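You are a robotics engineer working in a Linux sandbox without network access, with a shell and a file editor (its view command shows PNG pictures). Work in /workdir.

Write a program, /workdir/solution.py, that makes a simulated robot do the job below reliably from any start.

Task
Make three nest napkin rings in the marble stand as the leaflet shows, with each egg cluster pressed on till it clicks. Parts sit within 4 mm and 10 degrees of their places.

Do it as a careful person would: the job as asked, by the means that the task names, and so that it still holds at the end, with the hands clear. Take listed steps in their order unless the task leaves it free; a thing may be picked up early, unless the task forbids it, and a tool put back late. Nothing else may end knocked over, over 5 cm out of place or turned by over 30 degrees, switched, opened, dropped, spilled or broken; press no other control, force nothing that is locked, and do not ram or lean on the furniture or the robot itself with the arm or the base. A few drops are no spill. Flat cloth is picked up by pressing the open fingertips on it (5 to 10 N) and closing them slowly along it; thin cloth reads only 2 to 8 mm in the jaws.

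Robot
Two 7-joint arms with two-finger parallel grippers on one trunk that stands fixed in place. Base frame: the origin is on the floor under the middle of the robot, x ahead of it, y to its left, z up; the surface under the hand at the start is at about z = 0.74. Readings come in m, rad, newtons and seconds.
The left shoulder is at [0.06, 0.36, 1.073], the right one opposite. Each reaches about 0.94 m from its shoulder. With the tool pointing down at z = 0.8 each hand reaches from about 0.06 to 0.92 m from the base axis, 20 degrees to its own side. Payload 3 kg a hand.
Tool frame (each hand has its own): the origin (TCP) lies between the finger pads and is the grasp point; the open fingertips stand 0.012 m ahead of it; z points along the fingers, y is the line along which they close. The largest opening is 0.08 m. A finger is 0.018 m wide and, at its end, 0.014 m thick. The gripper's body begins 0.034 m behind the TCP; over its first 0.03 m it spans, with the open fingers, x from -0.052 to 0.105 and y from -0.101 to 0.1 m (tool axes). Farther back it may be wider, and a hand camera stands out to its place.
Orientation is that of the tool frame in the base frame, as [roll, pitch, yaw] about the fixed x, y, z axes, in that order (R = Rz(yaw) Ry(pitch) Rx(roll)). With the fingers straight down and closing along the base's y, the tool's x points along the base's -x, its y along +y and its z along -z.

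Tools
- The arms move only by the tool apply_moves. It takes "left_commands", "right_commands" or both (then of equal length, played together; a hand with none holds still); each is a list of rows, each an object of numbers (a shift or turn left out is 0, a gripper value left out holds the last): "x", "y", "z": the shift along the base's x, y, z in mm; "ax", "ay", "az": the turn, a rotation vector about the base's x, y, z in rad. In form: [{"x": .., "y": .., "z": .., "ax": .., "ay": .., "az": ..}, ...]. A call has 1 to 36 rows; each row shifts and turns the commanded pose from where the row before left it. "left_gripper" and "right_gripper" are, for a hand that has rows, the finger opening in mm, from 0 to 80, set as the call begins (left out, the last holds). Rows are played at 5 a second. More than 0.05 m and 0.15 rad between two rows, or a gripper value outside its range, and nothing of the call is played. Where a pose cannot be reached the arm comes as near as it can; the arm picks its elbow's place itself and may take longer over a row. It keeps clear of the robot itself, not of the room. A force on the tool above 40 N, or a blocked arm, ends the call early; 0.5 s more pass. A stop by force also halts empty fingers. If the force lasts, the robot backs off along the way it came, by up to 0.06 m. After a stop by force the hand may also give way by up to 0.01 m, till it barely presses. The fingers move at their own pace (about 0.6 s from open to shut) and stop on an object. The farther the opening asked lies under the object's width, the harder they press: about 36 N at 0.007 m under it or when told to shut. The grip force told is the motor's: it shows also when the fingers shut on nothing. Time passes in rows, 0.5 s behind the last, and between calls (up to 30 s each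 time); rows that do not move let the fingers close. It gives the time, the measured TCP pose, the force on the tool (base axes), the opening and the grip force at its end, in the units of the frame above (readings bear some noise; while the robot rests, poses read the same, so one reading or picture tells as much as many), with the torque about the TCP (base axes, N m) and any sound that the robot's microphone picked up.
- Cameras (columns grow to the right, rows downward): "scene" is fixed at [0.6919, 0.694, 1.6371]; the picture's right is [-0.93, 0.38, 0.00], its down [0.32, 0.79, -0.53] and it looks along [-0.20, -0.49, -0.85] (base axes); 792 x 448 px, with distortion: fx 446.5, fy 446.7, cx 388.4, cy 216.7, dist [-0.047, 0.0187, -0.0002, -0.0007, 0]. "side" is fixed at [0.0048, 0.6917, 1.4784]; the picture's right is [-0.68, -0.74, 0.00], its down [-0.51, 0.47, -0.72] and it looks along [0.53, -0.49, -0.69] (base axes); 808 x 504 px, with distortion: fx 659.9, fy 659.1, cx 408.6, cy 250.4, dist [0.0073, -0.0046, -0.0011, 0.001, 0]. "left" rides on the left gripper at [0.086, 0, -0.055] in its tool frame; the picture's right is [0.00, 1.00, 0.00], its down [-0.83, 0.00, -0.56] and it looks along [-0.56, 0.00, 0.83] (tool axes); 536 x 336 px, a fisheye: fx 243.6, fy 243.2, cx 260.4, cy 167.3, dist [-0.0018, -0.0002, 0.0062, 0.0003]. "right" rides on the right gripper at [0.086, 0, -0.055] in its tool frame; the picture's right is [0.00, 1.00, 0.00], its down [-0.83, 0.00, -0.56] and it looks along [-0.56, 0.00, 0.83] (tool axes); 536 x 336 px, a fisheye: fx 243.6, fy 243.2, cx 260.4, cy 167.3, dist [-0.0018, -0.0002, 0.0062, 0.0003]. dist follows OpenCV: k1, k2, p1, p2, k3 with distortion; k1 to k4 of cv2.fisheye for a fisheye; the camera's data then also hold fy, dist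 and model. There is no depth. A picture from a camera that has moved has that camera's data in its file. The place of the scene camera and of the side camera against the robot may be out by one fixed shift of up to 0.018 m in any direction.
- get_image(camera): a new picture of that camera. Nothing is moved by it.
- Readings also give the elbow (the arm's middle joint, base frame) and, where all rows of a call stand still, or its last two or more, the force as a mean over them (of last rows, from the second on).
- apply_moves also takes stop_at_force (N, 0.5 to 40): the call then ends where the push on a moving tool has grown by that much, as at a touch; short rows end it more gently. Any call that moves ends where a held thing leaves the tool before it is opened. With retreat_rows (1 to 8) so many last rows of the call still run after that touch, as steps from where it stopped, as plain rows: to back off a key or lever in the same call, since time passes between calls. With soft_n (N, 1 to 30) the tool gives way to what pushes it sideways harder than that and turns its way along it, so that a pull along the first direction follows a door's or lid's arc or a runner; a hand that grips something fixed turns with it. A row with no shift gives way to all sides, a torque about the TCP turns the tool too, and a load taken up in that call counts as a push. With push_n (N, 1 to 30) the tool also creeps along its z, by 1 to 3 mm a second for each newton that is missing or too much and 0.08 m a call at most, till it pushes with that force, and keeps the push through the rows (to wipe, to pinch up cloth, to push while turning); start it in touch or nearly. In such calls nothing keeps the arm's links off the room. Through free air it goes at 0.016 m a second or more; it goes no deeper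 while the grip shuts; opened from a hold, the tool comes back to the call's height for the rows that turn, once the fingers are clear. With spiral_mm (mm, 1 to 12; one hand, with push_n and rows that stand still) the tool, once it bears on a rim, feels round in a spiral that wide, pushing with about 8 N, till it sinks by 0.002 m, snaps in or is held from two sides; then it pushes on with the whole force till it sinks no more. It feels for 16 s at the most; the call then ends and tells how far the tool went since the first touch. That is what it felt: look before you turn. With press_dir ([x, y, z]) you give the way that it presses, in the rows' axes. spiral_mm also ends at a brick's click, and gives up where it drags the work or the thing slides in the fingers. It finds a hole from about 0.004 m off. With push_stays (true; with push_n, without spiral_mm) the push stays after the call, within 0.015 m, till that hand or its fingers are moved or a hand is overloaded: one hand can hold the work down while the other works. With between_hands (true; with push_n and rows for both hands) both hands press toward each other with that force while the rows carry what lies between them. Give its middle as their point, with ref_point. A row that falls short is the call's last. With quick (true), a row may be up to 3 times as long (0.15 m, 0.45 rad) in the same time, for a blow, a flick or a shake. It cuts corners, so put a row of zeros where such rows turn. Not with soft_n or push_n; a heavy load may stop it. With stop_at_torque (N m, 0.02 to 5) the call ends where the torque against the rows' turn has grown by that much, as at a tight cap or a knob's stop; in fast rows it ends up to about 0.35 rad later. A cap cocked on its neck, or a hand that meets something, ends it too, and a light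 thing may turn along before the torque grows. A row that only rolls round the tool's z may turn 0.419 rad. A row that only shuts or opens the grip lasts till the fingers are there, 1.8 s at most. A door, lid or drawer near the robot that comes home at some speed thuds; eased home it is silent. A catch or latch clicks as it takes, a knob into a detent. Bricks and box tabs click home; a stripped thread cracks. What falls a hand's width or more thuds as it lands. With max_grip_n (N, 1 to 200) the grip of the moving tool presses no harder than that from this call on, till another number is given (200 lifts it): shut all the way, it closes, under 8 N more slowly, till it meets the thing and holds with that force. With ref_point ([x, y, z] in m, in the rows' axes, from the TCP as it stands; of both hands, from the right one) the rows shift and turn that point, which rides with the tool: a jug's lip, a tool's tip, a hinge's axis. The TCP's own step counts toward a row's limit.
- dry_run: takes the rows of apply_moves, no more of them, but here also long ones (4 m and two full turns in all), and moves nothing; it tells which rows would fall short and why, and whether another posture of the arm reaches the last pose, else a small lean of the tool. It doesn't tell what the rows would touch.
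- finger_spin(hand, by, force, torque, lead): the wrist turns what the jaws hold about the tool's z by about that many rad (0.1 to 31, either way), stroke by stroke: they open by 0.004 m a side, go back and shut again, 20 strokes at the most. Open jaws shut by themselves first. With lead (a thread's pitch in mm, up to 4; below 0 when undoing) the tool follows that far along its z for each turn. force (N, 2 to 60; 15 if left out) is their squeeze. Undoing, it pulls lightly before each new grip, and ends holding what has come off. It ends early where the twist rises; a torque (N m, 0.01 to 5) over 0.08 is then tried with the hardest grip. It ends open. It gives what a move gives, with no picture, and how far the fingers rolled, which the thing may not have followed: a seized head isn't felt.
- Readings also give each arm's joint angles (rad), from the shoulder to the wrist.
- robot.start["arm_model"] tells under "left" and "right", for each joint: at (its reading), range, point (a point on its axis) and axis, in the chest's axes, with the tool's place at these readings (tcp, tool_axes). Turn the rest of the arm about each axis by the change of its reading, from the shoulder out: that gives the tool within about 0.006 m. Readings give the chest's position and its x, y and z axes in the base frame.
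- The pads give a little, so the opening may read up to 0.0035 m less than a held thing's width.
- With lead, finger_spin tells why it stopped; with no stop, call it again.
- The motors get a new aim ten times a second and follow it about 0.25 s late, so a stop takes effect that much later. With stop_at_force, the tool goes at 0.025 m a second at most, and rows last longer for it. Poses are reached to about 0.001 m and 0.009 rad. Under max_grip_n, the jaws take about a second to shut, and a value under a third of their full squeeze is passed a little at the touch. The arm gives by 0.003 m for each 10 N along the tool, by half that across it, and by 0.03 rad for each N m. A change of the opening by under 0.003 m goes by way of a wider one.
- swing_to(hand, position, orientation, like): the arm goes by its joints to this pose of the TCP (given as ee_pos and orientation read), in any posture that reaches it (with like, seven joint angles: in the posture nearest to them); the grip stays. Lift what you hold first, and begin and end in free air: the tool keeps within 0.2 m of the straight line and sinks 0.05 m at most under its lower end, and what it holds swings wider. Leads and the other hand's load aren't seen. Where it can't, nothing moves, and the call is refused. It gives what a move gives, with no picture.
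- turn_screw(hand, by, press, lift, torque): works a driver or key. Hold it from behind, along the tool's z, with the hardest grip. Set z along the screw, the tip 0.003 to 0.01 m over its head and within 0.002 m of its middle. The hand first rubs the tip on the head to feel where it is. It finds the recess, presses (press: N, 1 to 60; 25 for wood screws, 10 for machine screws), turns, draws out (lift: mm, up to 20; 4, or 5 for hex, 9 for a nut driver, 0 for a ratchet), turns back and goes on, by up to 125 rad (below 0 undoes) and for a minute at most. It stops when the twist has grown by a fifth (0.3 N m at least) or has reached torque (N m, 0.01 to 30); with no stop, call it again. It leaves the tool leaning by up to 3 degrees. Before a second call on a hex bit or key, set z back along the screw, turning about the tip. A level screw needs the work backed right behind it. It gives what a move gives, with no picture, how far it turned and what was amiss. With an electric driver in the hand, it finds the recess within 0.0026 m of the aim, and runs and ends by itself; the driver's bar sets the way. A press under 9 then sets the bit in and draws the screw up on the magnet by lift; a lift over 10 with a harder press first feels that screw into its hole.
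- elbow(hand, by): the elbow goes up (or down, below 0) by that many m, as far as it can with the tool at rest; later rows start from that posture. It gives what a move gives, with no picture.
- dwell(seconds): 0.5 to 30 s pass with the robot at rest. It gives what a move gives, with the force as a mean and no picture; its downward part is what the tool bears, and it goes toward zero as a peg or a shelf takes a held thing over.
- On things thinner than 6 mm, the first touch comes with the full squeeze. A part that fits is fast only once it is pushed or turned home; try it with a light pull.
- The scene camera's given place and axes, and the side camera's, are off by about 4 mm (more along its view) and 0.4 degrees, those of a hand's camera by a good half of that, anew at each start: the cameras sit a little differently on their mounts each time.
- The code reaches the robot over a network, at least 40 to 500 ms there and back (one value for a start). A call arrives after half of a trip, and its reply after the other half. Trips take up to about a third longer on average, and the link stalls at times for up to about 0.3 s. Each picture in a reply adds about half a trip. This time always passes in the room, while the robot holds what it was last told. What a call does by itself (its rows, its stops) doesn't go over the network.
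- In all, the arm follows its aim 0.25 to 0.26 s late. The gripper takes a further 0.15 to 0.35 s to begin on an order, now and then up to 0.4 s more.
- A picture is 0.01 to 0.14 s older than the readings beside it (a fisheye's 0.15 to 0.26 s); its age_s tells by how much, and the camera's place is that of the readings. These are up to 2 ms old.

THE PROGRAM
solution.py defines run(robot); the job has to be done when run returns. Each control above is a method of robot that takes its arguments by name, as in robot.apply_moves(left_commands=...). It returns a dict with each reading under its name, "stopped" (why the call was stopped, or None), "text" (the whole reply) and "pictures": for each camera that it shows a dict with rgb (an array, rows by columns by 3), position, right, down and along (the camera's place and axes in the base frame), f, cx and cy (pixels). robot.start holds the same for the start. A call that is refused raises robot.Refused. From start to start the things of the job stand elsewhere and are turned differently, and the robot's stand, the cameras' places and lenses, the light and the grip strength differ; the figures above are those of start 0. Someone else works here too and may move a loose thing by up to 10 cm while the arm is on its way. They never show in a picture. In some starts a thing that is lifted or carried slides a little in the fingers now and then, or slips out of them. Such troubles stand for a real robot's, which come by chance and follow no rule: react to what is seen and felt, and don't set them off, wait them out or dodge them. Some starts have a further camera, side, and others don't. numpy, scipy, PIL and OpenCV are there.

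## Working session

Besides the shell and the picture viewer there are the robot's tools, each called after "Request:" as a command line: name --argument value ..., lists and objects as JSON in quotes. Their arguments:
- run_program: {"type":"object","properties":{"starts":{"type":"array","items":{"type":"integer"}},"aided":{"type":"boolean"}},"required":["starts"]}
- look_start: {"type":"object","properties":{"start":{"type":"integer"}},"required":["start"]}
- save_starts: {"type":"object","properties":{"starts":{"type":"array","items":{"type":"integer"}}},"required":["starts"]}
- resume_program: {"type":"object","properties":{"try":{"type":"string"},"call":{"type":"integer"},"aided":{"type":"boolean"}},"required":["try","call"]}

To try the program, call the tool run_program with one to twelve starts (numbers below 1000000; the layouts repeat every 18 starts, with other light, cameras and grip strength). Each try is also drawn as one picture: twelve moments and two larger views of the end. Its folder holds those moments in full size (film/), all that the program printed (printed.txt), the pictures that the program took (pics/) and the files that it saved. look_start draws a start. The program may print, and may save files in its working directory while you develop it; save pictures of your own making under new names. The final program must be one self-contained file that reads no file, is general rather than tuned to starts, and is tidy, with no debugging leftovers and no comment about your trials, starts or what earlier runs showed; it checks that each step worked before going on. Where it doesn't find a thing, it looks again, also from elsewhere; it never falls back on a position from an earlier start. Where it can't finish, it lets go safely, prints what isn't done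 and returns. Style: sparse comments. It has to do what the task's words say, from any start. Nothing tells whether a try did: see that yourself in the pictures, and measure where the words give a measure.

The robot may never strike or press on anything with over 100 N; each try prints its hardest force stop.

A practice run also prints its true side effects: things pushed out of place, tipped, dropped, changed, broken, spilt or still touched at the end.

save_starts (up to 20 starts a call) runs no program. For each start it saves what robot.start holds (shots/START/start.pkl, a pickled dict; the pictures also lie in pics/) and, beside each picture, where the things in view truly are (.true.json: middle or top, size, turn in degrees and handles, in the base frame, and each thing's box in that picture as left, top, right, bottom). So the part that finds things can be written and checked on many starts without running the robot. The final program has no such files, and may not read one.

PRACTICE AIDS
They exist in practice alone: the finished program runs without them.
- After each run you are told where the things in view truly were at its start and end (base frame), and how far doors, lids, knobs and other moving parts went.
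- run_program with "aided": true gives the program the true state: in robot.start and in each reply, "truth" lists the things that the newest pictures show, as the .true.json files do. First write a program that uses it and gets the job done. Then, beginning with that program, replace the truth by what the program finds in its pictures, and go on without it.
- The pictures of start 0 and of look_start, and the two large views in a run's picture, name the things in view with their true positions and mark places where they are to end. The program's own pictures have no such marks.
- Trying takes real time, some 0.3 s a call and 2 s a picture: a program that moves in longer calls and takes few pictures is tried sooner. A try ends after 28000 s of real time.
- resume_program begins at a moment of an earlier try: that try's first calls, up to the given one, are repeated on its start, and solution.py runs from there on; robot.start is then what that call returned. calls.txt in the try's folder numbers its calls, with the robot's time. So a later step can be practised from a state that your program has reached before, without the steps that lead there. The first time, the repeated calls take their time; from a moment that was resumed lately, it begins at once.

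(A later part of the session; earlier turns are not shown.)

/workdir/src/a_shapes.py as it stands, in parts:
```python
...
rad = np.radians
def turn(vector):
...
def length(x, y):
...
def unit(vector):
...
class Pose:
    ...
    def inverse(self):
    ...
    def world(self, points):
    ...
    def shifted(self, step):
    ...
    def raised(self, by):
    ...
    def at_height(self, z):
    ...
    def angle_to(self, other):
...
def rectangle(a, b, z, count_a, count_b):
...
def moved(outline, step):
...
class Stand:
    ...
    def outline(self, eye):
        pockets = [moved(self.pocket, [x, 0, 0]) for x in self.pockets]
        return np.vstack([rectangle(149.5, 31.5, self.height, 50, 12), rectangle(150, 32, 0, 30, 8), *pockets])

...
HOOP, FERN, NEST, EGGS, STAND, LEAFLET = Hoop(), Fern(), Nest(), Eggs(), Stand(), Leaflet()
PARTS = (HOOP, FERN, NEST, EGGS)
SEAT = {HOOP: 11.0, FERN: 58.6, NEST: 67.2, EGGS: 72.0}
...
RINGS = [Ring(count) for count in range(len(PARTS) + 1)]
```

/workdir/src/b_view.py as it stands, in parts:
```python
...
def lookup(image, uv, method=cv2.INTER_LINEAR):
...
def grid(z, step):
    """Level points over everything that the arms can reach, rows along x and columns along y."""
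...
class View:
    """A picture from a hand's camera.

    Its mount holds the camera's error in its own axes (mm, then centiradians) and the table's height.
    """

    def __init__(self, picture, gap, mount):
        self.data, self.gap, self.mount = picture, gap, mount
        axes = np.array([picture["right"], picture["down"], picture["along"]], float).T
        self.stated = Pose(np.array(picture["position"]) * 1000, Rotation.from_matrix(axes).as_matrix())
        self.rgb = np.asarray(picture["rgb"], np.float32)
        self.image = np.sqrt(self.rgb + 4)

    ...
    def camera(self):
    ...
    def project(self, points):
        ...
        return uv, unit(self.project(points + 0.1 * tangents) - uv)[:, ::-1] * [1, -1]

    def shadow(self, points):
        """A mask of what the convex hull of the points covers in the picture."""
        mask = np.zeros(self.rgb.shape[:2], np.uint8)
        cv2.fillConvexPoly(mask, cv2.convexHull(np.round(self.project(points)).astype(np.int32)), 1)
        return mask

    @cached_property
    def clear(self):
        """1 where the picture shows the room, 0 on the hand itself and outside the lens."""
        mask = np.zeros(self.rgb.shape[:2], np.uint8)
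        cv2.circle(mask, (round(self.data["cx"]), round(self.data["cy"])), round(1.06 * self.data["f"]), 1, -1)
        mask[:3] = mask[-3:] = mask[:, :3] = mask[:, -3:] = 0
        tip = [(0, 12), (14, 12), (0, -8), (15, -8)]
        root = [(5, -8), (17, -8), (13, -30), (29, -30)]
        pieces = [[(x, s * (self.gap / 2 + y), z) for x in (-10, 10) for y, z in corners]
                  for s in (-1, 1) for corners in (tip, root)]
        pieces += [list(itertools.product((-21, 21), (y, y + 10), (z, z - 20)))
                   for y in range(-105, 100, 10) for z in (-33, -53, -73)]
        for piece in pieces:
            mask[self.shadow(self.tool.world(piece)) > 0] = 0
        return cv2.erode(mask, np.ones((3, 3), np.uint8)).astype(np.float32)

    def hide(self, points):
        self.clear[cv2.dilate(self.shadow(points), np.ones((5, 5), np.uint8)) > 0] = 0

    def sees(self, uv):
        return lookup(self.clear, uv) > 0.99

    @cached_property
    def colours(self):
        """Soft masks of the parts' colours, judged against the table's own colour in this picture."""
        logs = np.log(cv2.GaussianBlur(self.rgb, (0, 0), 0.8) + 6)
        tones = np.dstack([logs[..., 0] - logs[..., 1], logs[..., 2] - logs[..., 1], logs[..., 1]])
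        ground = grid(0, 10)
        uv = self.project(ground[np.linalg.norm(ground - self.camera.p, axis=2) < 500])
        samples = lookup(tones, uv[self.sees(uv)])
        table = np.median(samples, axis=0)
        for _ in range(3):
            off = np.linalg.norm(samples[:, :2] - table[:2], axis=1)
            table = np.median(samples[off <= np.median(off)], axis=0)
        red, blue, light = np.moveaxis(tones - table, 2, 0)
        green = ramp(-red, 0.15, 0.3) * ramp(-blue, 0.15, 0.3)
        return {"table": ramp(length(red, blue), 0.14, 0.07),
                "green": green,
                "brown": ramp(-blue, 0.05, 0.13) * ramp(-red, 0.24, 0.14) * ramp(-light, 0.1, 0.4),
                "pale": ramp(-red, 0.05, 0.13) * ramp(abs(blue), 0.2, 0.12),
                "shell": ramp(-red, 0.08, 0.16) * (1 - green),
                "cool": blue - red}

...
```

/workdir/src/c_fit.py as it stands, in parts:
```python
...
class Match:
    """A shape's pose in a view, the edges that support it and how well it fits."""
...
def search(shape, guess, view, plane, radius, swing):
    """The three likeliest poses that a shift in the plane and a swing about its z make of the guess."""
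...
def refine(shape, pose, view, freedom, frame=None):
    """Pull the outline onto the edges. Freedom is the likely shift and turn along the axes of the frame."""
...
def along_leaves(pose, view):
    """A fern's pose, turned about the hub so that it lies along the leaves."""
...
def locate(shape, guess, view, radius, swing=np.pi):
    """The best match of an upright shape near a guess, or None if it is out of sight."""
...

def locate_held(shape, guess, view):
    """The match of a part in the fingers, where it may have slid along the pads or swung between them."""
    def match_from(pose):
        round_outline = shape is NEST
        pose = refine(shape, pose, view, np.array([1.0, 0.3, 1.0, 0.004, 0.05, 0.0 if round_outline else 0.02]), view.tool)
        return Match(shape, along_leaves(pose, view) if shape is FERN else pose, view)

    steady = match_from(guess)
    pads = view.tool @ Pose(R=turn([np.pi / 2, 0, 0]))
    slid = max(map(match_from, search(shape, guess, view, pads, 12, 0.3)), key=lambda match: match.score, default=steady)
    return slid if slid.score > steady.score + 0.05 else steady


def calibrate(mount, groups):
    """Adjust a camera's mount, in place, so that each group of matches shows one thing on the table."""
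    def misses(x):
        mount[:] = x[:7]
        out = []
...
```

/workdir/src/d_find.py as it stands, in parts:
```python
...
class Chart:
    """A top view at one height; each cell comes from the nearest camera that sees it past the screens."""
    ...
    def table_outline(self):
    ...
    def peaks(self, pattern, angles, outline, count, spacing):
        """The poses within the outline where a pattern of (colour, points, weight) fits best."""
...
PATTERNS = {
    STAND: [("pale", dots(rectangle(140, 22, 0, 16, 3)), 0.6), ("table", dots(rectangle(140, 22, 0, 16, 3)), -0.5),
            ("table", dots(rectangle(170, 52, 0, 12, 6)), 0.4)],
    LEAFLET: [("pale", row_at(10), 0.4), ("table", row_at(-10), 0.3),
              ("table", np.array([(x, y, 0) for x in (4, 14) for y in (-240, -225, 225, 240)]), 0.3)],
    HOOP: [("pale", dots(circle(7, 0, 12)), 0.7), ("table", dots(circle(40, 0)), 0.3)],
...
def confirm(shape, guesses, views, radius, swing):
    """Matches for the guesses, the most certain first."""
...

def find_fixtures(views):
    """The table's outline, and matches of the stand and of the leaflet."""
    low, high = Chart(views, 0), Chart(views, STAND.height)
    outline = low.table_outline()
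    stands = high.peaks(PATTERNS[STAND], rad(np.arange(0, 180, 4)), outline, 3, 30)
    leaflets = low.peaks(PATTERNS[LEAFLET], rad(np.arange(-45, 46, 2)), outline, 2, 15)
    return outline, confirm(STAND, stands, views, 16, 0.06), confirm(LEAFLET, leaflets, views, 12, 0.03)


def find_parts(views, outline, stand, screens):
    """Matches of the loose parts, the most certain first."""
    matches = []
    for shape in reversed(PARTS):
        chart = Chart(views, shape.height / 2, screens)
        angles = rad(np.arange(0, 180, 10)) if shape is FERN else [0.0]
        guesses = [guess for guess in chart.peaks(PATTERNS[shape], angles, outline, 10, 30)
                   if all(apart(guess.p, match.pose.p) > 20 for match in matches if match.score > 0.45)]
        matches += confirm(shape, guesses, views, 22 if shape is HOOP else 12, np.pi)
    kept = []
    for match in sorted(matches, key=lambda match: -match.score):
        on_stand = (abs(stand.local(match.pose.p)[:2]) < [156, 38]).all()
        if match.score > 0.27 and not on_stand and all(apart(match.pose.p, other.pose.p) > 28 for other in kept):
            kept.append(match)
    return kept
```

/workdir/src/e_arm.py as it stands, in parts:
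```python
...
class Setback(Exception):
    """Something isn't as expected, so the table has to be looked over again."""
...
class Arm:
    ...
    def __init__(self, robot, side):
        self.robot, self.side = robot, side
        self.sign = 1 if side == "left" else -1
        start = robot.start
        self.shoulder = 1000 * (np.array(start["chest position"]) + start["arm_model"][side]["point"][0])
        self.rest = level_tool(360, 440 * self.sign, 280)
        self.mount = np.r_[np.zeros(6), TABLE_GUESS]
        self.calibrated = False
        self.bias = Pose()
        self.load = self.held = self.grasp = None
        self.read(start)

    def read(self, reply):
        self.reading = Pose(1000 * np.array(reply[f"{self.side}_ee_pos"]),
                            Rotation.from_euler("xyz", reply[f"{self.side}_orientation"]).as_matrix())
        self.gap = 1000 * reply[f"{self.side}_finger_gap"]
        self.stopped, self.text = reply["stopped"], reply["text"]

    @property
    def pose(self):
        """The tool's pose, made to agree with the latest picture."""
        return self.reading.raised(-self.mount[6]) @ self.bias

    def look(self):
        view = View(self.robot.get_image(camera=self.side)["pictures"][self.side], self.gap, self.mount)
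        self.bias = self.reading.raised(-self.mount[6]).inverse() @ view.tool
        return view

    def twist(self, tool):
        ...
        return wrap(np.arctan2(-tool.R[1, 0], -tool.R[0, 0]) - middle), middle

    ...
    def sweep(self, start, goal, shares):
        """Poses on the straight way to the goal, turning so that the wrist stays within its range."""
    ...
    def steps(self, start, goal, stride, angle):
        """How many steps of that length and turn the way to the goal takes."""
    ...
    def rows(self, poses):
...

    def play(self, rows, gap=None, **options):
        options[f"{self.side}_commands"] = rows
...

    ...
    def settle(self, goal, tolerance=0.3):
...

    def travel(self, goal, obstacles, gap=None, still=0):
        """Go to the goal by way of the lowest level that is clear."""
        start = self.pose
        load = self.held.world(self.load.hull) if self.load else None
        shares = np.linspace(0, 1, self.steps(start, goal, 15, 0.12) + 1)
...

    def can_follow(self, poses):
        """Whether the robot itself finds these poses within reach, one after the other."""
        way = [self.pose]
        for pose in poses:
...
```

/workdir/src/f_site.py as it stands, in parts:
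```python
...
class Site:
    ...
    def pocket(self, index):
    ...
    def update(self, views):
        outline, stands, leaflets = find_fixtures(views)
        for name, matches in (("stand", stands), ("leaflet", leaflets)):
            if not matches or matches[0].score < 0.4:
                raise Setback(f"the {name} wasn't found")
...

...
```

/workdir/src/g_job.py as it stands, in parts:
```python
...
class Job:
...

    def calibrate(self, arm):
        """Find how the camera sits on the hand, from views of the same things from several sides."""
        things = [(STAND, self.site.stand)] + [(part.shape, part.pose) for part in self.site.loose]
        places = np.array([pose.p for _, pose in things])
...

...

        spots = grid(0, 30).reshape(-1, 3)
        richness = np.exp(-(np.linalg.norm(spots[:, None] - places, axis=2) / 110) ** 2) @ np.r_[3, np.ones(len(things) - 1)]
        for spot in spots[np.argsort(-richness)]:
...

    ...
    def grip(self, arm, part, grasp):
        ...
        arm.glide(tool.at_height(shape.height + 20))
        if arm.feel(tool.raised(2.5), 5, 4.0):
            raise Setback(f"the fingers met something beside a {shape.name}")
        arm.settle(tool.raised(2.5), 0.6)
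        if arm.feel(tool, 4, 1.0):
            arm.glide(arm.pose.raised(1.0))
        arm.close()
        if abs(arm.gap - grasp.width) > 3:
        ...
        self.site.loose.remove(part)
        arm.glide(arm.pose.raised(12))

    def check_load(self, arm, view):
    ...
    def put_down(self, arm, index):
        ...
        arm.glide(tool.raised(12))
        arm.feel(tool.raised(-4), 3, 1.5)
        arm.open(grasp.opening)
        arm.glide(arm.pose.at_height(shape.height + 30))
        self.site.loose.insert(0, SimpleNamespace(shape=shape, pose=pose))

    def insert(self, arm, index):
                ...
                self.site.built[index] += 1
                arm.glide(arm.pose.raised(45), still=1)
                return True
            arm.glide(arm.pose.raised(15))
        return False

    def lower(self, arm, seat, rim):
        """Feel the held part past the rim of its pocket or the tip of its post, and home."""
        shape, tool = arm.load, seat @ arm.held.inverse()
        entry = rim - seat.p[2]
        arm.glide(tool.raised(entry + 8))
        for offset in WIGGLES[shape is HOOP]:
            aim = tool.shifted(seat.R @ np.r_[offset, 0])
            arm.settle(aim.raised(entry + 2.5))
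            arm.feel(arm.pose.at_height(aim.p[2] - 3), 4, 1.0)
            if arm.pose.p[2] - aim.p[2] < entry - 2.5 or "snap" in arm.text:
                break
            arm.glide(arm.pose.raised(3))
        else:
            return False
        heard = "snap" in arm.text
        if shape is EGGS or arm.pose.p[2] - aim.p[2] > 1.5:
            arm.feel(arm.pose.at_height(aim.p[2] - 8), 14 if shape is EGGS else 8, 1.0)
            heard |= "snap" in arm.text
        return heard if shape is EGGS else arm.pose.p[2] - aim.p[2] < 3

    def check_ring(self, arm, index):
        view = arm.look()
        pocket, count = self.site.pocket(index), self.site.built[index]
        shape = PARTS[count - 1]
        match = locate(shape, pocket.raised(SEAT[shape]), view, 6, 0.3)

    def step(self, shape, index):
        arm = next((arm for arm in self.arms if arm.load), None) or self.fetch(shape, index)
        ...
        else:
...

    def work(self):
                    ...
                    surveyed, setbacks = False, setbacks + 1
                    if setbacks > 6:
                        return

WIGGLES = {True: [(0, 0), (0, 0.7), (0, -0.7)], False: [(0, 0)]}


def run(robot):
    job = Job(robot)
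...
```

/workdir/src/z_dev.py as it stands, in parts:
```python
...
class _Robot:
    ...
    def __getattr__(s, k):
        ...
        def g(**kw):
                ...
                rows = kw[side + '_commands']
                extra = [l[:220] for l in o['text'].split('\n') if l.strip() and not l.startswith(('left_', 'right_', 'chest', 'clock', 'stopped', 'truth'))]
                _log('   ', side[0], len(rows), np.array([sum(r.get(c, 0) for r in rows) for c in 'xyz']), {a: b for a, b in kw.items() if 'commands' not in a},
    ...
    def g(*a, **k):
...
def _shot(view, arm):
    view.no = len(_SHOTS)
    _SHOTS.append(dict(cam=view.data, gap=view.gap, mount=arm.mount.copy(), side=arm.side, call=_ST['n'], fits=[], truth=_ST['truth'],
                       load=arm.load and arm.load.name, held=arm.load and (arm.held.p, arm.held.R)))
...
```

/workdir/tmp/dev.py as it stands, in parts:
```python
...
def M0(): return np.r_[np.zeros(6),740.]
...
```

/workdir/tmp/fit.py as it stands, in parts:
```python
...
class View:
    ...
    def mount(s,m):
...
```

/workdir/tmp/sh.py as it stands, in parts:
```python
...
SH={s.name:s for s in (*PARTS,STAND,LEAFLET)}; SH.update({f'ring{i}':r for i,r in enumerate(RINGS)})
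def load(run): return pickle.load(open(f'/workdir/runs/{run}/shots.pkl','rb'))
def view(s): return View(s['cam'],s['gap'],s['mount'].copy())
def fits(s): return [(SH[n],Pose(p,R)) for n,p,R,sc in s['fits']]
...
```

```bash
cd /workdir && python - <<'E'
def edit(f,*pairs):
    s=open(f).read()
    for a,b in pairs:
        assert a in s,(f,a)
        s=s.replace(a,b)
    open(f,'w').write(s)
def between(f,a,b,new):
    s=open(f).read(); i=s.index(a); j=s.index(b,i) if b else len(s); open(f,'w').write(s[:i]+new+s[j:])
open('tmp/ed.py','w').write('''def edit(f,*pairs):
    f='/workdir/src/'+f; s=open(f).read()
    for a,b in pairs:
        assert a in s,(f,a)
        s=s.replace(a,b)
    open(f,'w').write(s)
def span(f,a,b,new):
    f='/workdir/src/'+f; s=open(f).read(); i=s.index(a); j=s.index(b,i+1) if b else len(s); open(f,'w').write(s[:i]+new+s[j:])
''')
E
cat > tmp/e1.py <<'E'
from ed import *
edit('a_shapes.py',('''        pockets = [moved(self.pocket, [x, 0, 0]) for x in self.pockets]
        return np.vstack([rectangle(149.5, 31.5, self.height, 50, 12), rectangle(150, 32, 0, 30, 8), *pockets])''',
'''        return np.vstack([rectangle(149.5, 31.5, self.height, 44, 20), rectangle(150, 32, 0, 26, 12)])'''))
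edit('b_view.py',('''    Its mount holds the camera's error in its own axes (mm, then centiradians) and the table's height.
''','''    Its mount holds the camera's error in its own axes (mm, then centiradians) and the table's height;
    tone is how the table looked to this camera before.
'''),('''    def __init__(self, picture, gap, mount):
        self.data, self.gap, self.mount = picture, gap, mount''','''    def __init__(self, picture, gap, mount, tone=None):
        self.data, self.gap, self.mount, self.usual_tone = picture, gap, mount, tone'''))
span('b_view.py','''    @cached_property
    def colours''','        green = ramp','''    @cached_property
    def tones(self):
        """Per pixel, on a log scale: red against green, blue against green, and brightness."""
        red, green, blue = np.moveaxis(np.log(cv2.GaussianBlur(self.rgb, (0, 0), 0.8) + 6), 2, 0)
        return np.dstack([red - green, blue - green, green])

    @cached_property
    def table_tone(self):
        ground = grid(0, 8)
        uv = self.project(ground[np.linalg.norm(ground - self.camera.p, axis=2) < 480])
        samples = lookup(self.tones, uv[self.sees(uv)])
        tone = np.median(samples, axis=0) if self.usual_tone is None else self.usual_tone
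        for _ in range(3):
            alike = samples[length(*(samples - tone).T[:2]) < 0.1]
            if len(alike) > 25:
                tone = np.median(alike, axis=0)
        return tone

    @cached_property
    def colours(self):
        """Soft masks of the parts' colours, judged against the table's own."""
        red, blue, light = np.moveaxis(self.tones - self.table_tone, 2, 0)
''')
span('c_fit.py','def locate_held','def calibrate','''def locate_held(shape, guess, view):
    """The match of a part in the fingers, where it may have slid along the pads or swung between them."""
    def match_from(pose):
        freedom = np.array([0.25, 0.3, 0.25, 0.003, 0.03, 0.0 if shape is NEST else 0.02])
        pose = refine(shape, pose, view, freedom, view.tool)
        return Match(shape, along_leaves(pose, view) if shape is FERN else pose, view)

    def merit(match):
        return match.score - 0.012 * np.linalg.norm(match.pose.p - guess.p)

    steady = match_from(guess)
    pads = view.tool @ Pose(R=turn([np.pi / 2, 0, 0]))
    slid = max(map(match_from, search(shape, guess, view, pads, 12, 0.3)), key=merit, default=steady)
    return slid if merit(slid) > merit(steady) + 0.08 else steady


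''')
span('d_find.py','def find_fixtures','def find_parts','''def find_fixtures(views, known_leaflet):
    """The table's outline, and matches of the stand and of the leaflet."""
    low = Chart(views, 0)
    outline = low.table_outline()
    guesses = low.peaks(PATTERNS[LEAFLET], rad(np.arange(-45, 46, 2)), outline, 3, 25) + known_leaflet
    leaflets = confirm(LEAFLET, guesses, views, 14, 0.03)
    high = Chart(views, STAND.height, [match.pose.world(LEAFLET.hull) for match in leaflets[:1]])
    guesses = high.peaks(PATTERNS[STAND], rad(np.arange(0, 180, 4)), outline, 3, 30)
    return outline, confirm(STAND, guesses, views, 16, 0.06), leaflets


''')
edit('f_site.py',("find_fixtures(views)","find_fixtures(views, [self.leaflet] if self.leaflet else [])"),("matches[0].score < 0.4","matches[0].score < 0.35"))
edit('e_arm.py',('''        self.read(start)
''','''        self.read(start)
        self.command = self.reading
        self.tone = View(start["pictures"][side], self.gap, self.mount).table_tone
'''),('''    def look(self):
        view = View(self.robot.get_image(camera=self.side)["pictures"][self.side], self.gap, self.mount)
''','''    @property
    def aim(self):
        """Where the tool was sent; it comes to rest a little to this side or that."""
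        return self.command.raised(-self.mount[6]) @ self.bias

    def look(self):
        view = View(self.robot.get_image(camera=self.side)["pictures"][self.side], self.gap, self.mount, self.tone)
'''))
span('e_arm.py','    def play(','    def travel(','''    def play(self, poses, gap=None, **options):
        options[f"{self.side}_commands"] = self.rows(poses)
        if gap is not None:
            options[f"{self.side}_gripper"] = float(gap)
        self.read(self.robot.apply_moves(**options))
        end = Pose(self.command.p + poses[-1].p - poses[0].p, poses[-1].R @ poses[0].R.T @ self.command.R)
        if self.stopped:
            way = unit(end.p - self.command.p)
            end = end.shifted(way * (way @ (self.reading.p - end.p)))
        miss = self.reading.p - end.p
        trust = 1.0 if np.linalg.norm(miss) > 3 or end.angle_to(self.reading) > 0.04 else 0.25
        self.command = Pose(end.p + trust * miss, turn(trust * between(end.R, self.reading.R)) @ end.R)
        if self.load and (self.gap < 0.5 * self.grasp.width):
            name, self.load = self.load.name, None
            raise Setback(f"a {name} slipped out of the fingers")

    def glide(self, goal, gap=None, still=0):
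        """Move through free air, starting and ending gently."""
        count = self.steps(self.aim, goal, 28, 0.088)
        if count > 30:
            self.glide(self.sweep(self.aim, goal, [0.5])[0], gap)
            return self.glide(goal, gap, still)
        shares = (1 - np.cos(np.linspace(0, np.pi, count + 3))) / 2
        self.play(self.sweep(self.aim, goal, np.r_[shares, np.ones(still)]), gap)
        if self.stopped:
            raise Setback(f"the {self.side} arm was stopped: {self.stopped}")

    def rise(self, by, still=0):
        self.glide(self.aim.raised(by), still=still)

    def feel(self, z, force, stride):
        """Go straight down to a height, slowly and no farther than a touch. Tells whether there was one."""
        goal = self.aim.at_height(z)
        count = min(self.steps(self.aim, goal, stride, 1), 36)
        self.play(self.sweep(self.aim, goal, np.linspace(0, 1, count + 1)), stop_at_force=force)
        return bool(self.stopped)

    def close(self):
        self.play([self.aim] * 8, 0, max_grip_n=20)

    def open(self, gap):
        self.load = None
        self.play([self.aim] * 5, gap)

''')
edit('e_arm.py',("        start = self.pose\n        load","        start = self.aim\n        load"),("way = [self.pose]","way = [self.aim]"))
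edit('g_job.py',("things = [(STAND, self.site.stand)] + [(part.shape, part.pose) for part in self.site.loose]",
"things = [(RINGS[count], self.site.pocket(i)) for i, count in enumerate(self.site.built)]\n        things += [(part.shape, part.pose) for part in self.site.loose]"),
("richness = np.exp(-(np.linalg.norm(spots[:, None] - places, axis=2) / 110) ** 2) @ np.r_[3, np.ones(len(things) - 1)]","richness = np.exp(-(np.linalg.norm(spots[:, None] - places, axis=2) / 110) ** 2).sum(1)"),
('''        if arm.feel(tool.raised(2.5), 5, 4.0):
            raise Setback(f"the fingers met something beside a {shape.name}")
        arm.settle(tool.raised(2.5), 0.6)
        if arm.feel(tool, 4, 1.0):
            arm.glide(arm.pose.raised(1.0))
''','''        if arm.feel(tool.p[2], 4, 3.0):
            if arm.pose.p[2] > tool.p[2] + 3:
                raise Setback(f"the fingers met something beside a {shape.name}")
            arm.rise(1.2)
'''),("        arm.glide(arm.pose.raised(12))\n","        arm.rise(12)\n"),
("        arm.feel(tool.raised(-4), 3, 1.5)","        arm.feel(tool.p[2] - 6, 3, 1.5)"),("arm.glide(arm.pose.at_height(shape.height + 30))","arm.glide(arm.aim.at_height(shape.height + 30))"),
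("arm.glide(arm.pose.raised(45), still=1)","arm.rise(45, still=1)"),("arm.glide(arm.pose.raised(15))","arm.rise(15)"))
span('g_job.py','    def lower(','    def step(','''    def lower(self, arm, seat, rim):
        """Feel the held part past the rim of its pocket or the tip of its post, and home."""
        shape, tool = arm.load, seat @ arm.held.inverse()
        entry, home = rim - seat.p[2], tool.p[2]
        arm.glide(tool.raised(entry + 8))
        for offset in (0, 0, 0.6, -0.6) if shape is HOOP else (0, 0):
            arm.glide(tool.shifted(seat.R[:, 1] * offset).raised(entry + 4))
            arm.feel(home - 3, 4, 1.2)
            clicked = "heard: snap" in arm.text
            if shape in (HOOP, EGGS) and (clicked or arm.pose.p[2] < home + entry - 2):
                arm.feel(home - 7, 12 if shape is EGGS else 8, 1.0)
                clicked |= "heard: snap" in arm.text
            if clicked if shape is EGGS else abs(arm.pose.p[2] - home) < 3.5:
                return True
            arm.glide(arm.aim.at_height(home + entry + 4))
        return False

    def check_ring(self, arm, index):
        shape = PARTS[self.site.built[index] - 1]
        match = locate(shape, self.site.pocket(index).raised(SEAT[shape]), arm.look(), 6, 0.3)
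        if not match or match.score < 0.3:
            self.site.built[index] -= 1
            raise Setback(f"a {shape.name} didn't stay in its place")

''')
edit('g_job.py',("WIGGLES = {True: [(0, 0), (0, 0.7), (0, -0.7)], False: [(0, 0)]}\n\n\n",""),("setbacks > 6","setbacks > 3"))
edit('z_dev.py',("'truth'))]","'truth', side + ' joints allow', 'left joints', 'right joints'))]"),("mount=arm.mount.copy(),","mount=arm.mount.copy(), tone=arm.tone,"))
E
cd tmp && python e1.py && cd .. && sed -i "s/s\['mount'\].copy())/s['mount'].copy(),s.get('tone'))/" tmp/sh.py && cat > tmp/q.py <<'E'
from sh import *
S=load('007_start23'); V=[view(s) for s in S[42:48]]
for v,s in zip(V,S[42:48]):
    if s['load']: v.hide((v.tool@Pose(*s['held'])).world(NEST.hull))
o,st,lf=find_fixtures(V,[])
for m in st+lf: print(m.shape.name,m.pose.p,np.degrees(m.pose.yaw),m.edge,m.colour)
for i in range(0,18):
    r=pickle.load(open(f'shots/{i}/start.pkl','rb')); print(i,*[View(r['pictures'][h],80,M0()).table_tone for h in ('left','right')],r['left_ee_pos'],r['right_ee_pos'])
for run,ks in (('007_start23',(12,15,18,21,24,27,35,38,41)),):
    S=load(run)
    for k in ks:
        v=view(S[k]); g=v.tool@Pose(*S[k]['held']); m=locate_held(SH[S[k]['load']],g,v); print(k,S[k]['load'],v.tool.R.T@(m.pose.p-g.p),round(m.score,2))
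E
python tmp/q.py; ./build.sh
```

```text
stand [602.44 101.6    0.  ] 89.82986342761343 0.6801564742795912 0.7198838772981063
stand [602.52 120.45   0.  ] 89.77086505160398 0.41840960903287183 0.7000561589780061
stand [602.21  63.48   0.  ] 89.89375105823976 0.4123276439426672 0.6838942818019701
leaflet [808.07 173.58   0.  ] -0.5386382449861323 0.8879758435152181 1.0
leaflet [808.11 173.57   0.  ] -0.5530538517348991 0.8866976430771618 1.0
leaflet [807.8 141.9   0. ] -0.5659954696235928 0.5489886563060886 0.9565217391304348
0 [ 0.38 -0.05  4.98] [ 0.42 -0.01  4.71] [0.3983, 0.3337, 1.0576] [0.5677, -0.1289, 1.0369]
1 [ 0.4  -0.04  4.59] [0.37 0.01 4.8 ] [0.5525, 0.2234, 1.0527] [0.5106, -0.2061, 1.0327]
2 [ 0.36 -0.    4.84] [ 0.43 -0.1   4.85] [0.4826, 0.347, 1.0203] [0.6019, -0.175, 1.0782]
3 [ 0.41 -0.1   4.97] [ 0.44 -0.06  4.8 ] [0.493, 0.1686, 1.0025] [0.5639, -0.256, 1.0141]
4 [ 0.36 -0.01  4.9 ] [ 0.39 -0.05  4.89] [0.6467, 0.2092, 1.0119] [0.6115, -0.2866, 1.0889]
5 [ 0.39 -0.03  4.7 ] [0.38 0.   4.52] [0.6473, 0.2147, 1.0016] [0.509, -0.2597, 0.9942]
6 [ 0.37 -0.04  4.45] [ 0.36 -0.01  4.36] [0.6074, 0.2366, 1.0312] [0.5176, -0.2633, 1.0269]
7 [0.34 0.03 4.54] [ 0.53 -0.16  4.56] [0.5708, 0.3691, 1.0006] [0.6741, -0.1331, 1.0787]
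8 [ 0.42 -0.04  4.65] [ 0.4  -0.05  4.76] [0.5987, 0.2866, 0.987] [0.5368, -0.2534, 1.0055]
9 [ 0.4  -0.02  4.69] [ 0.42 -0.02  4.57] [0.5355, 0.3136, 1.0569] [0.6631, -0.2066, 0.9986]
10 [ 0.36 -0.06  4.76] [ 0.38 -0.04  4.68] [0.5645, 0.2811, 0.9945] [0.605, -0.2466, 1.0409]
11 [ 0.4  -0.04  4.77] [ 0.4  -0.01  4.7 ] [0.5054, 0.1724, 1.0065] [0.4752, -0.2221, 1.0809]
12 [ 0.4  -0.07  4.91] [ 0.42 -0.04  4.57] [0.482, 0.1847, 1.0345] [0.5215, -0.1723, 1.0299]
13 [ 0.46 -0.19  4.72] [ 0.36 -0.02  4.69] [0.4564, 0.2426, 1.0431] [0.5785, -0.1906, 1.0709]
14 [ 0.42 -0.06  4.62] [ 0.41 -0.07  4.55] [0.6182, 0.1709, 0.9921] [0.4924, -0.291, 1.0001]
15 [0.31 0.   4.53] [ 0.39 -0.05  4.66] [0.5202, 0.3864, 1.0122] [0.4834, -0.0403, 1.009]
16 [ 0.44 -0.04  4.67] [ 0.47 -0.11  5.01] [0.6263, 0.2792, 1.0708] [0.4922, -0.2167, 1.0114]
17 [ 0.4  -0.06  4.67] [ 0.4  -0.05  4.63] [0.5836, 0.3343, 1.0567] [0.6421, -0.2549, 1.0]
12 hoop [0.37 0.01 0.16] 0.71
15 hoop [0.44 0.08 0.06] 0.65
18 hoop [0.64 0.04 0.08] 0.62
21 fern [ 0.21 -0.   -0.05] 0.54
24 fern [0.23 0.08 0.1 ] 0.61
27 fern [ 0.14 -0.04  0.05] 0.55
35 nest [ 0.16 -0.3  -0.09] 0.55
38 nest [ 0.1  -0.05 -0.15] 0.58
41 nest [ 0.12 -0.03 -0.11] 0.59
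1285 solution.py
```

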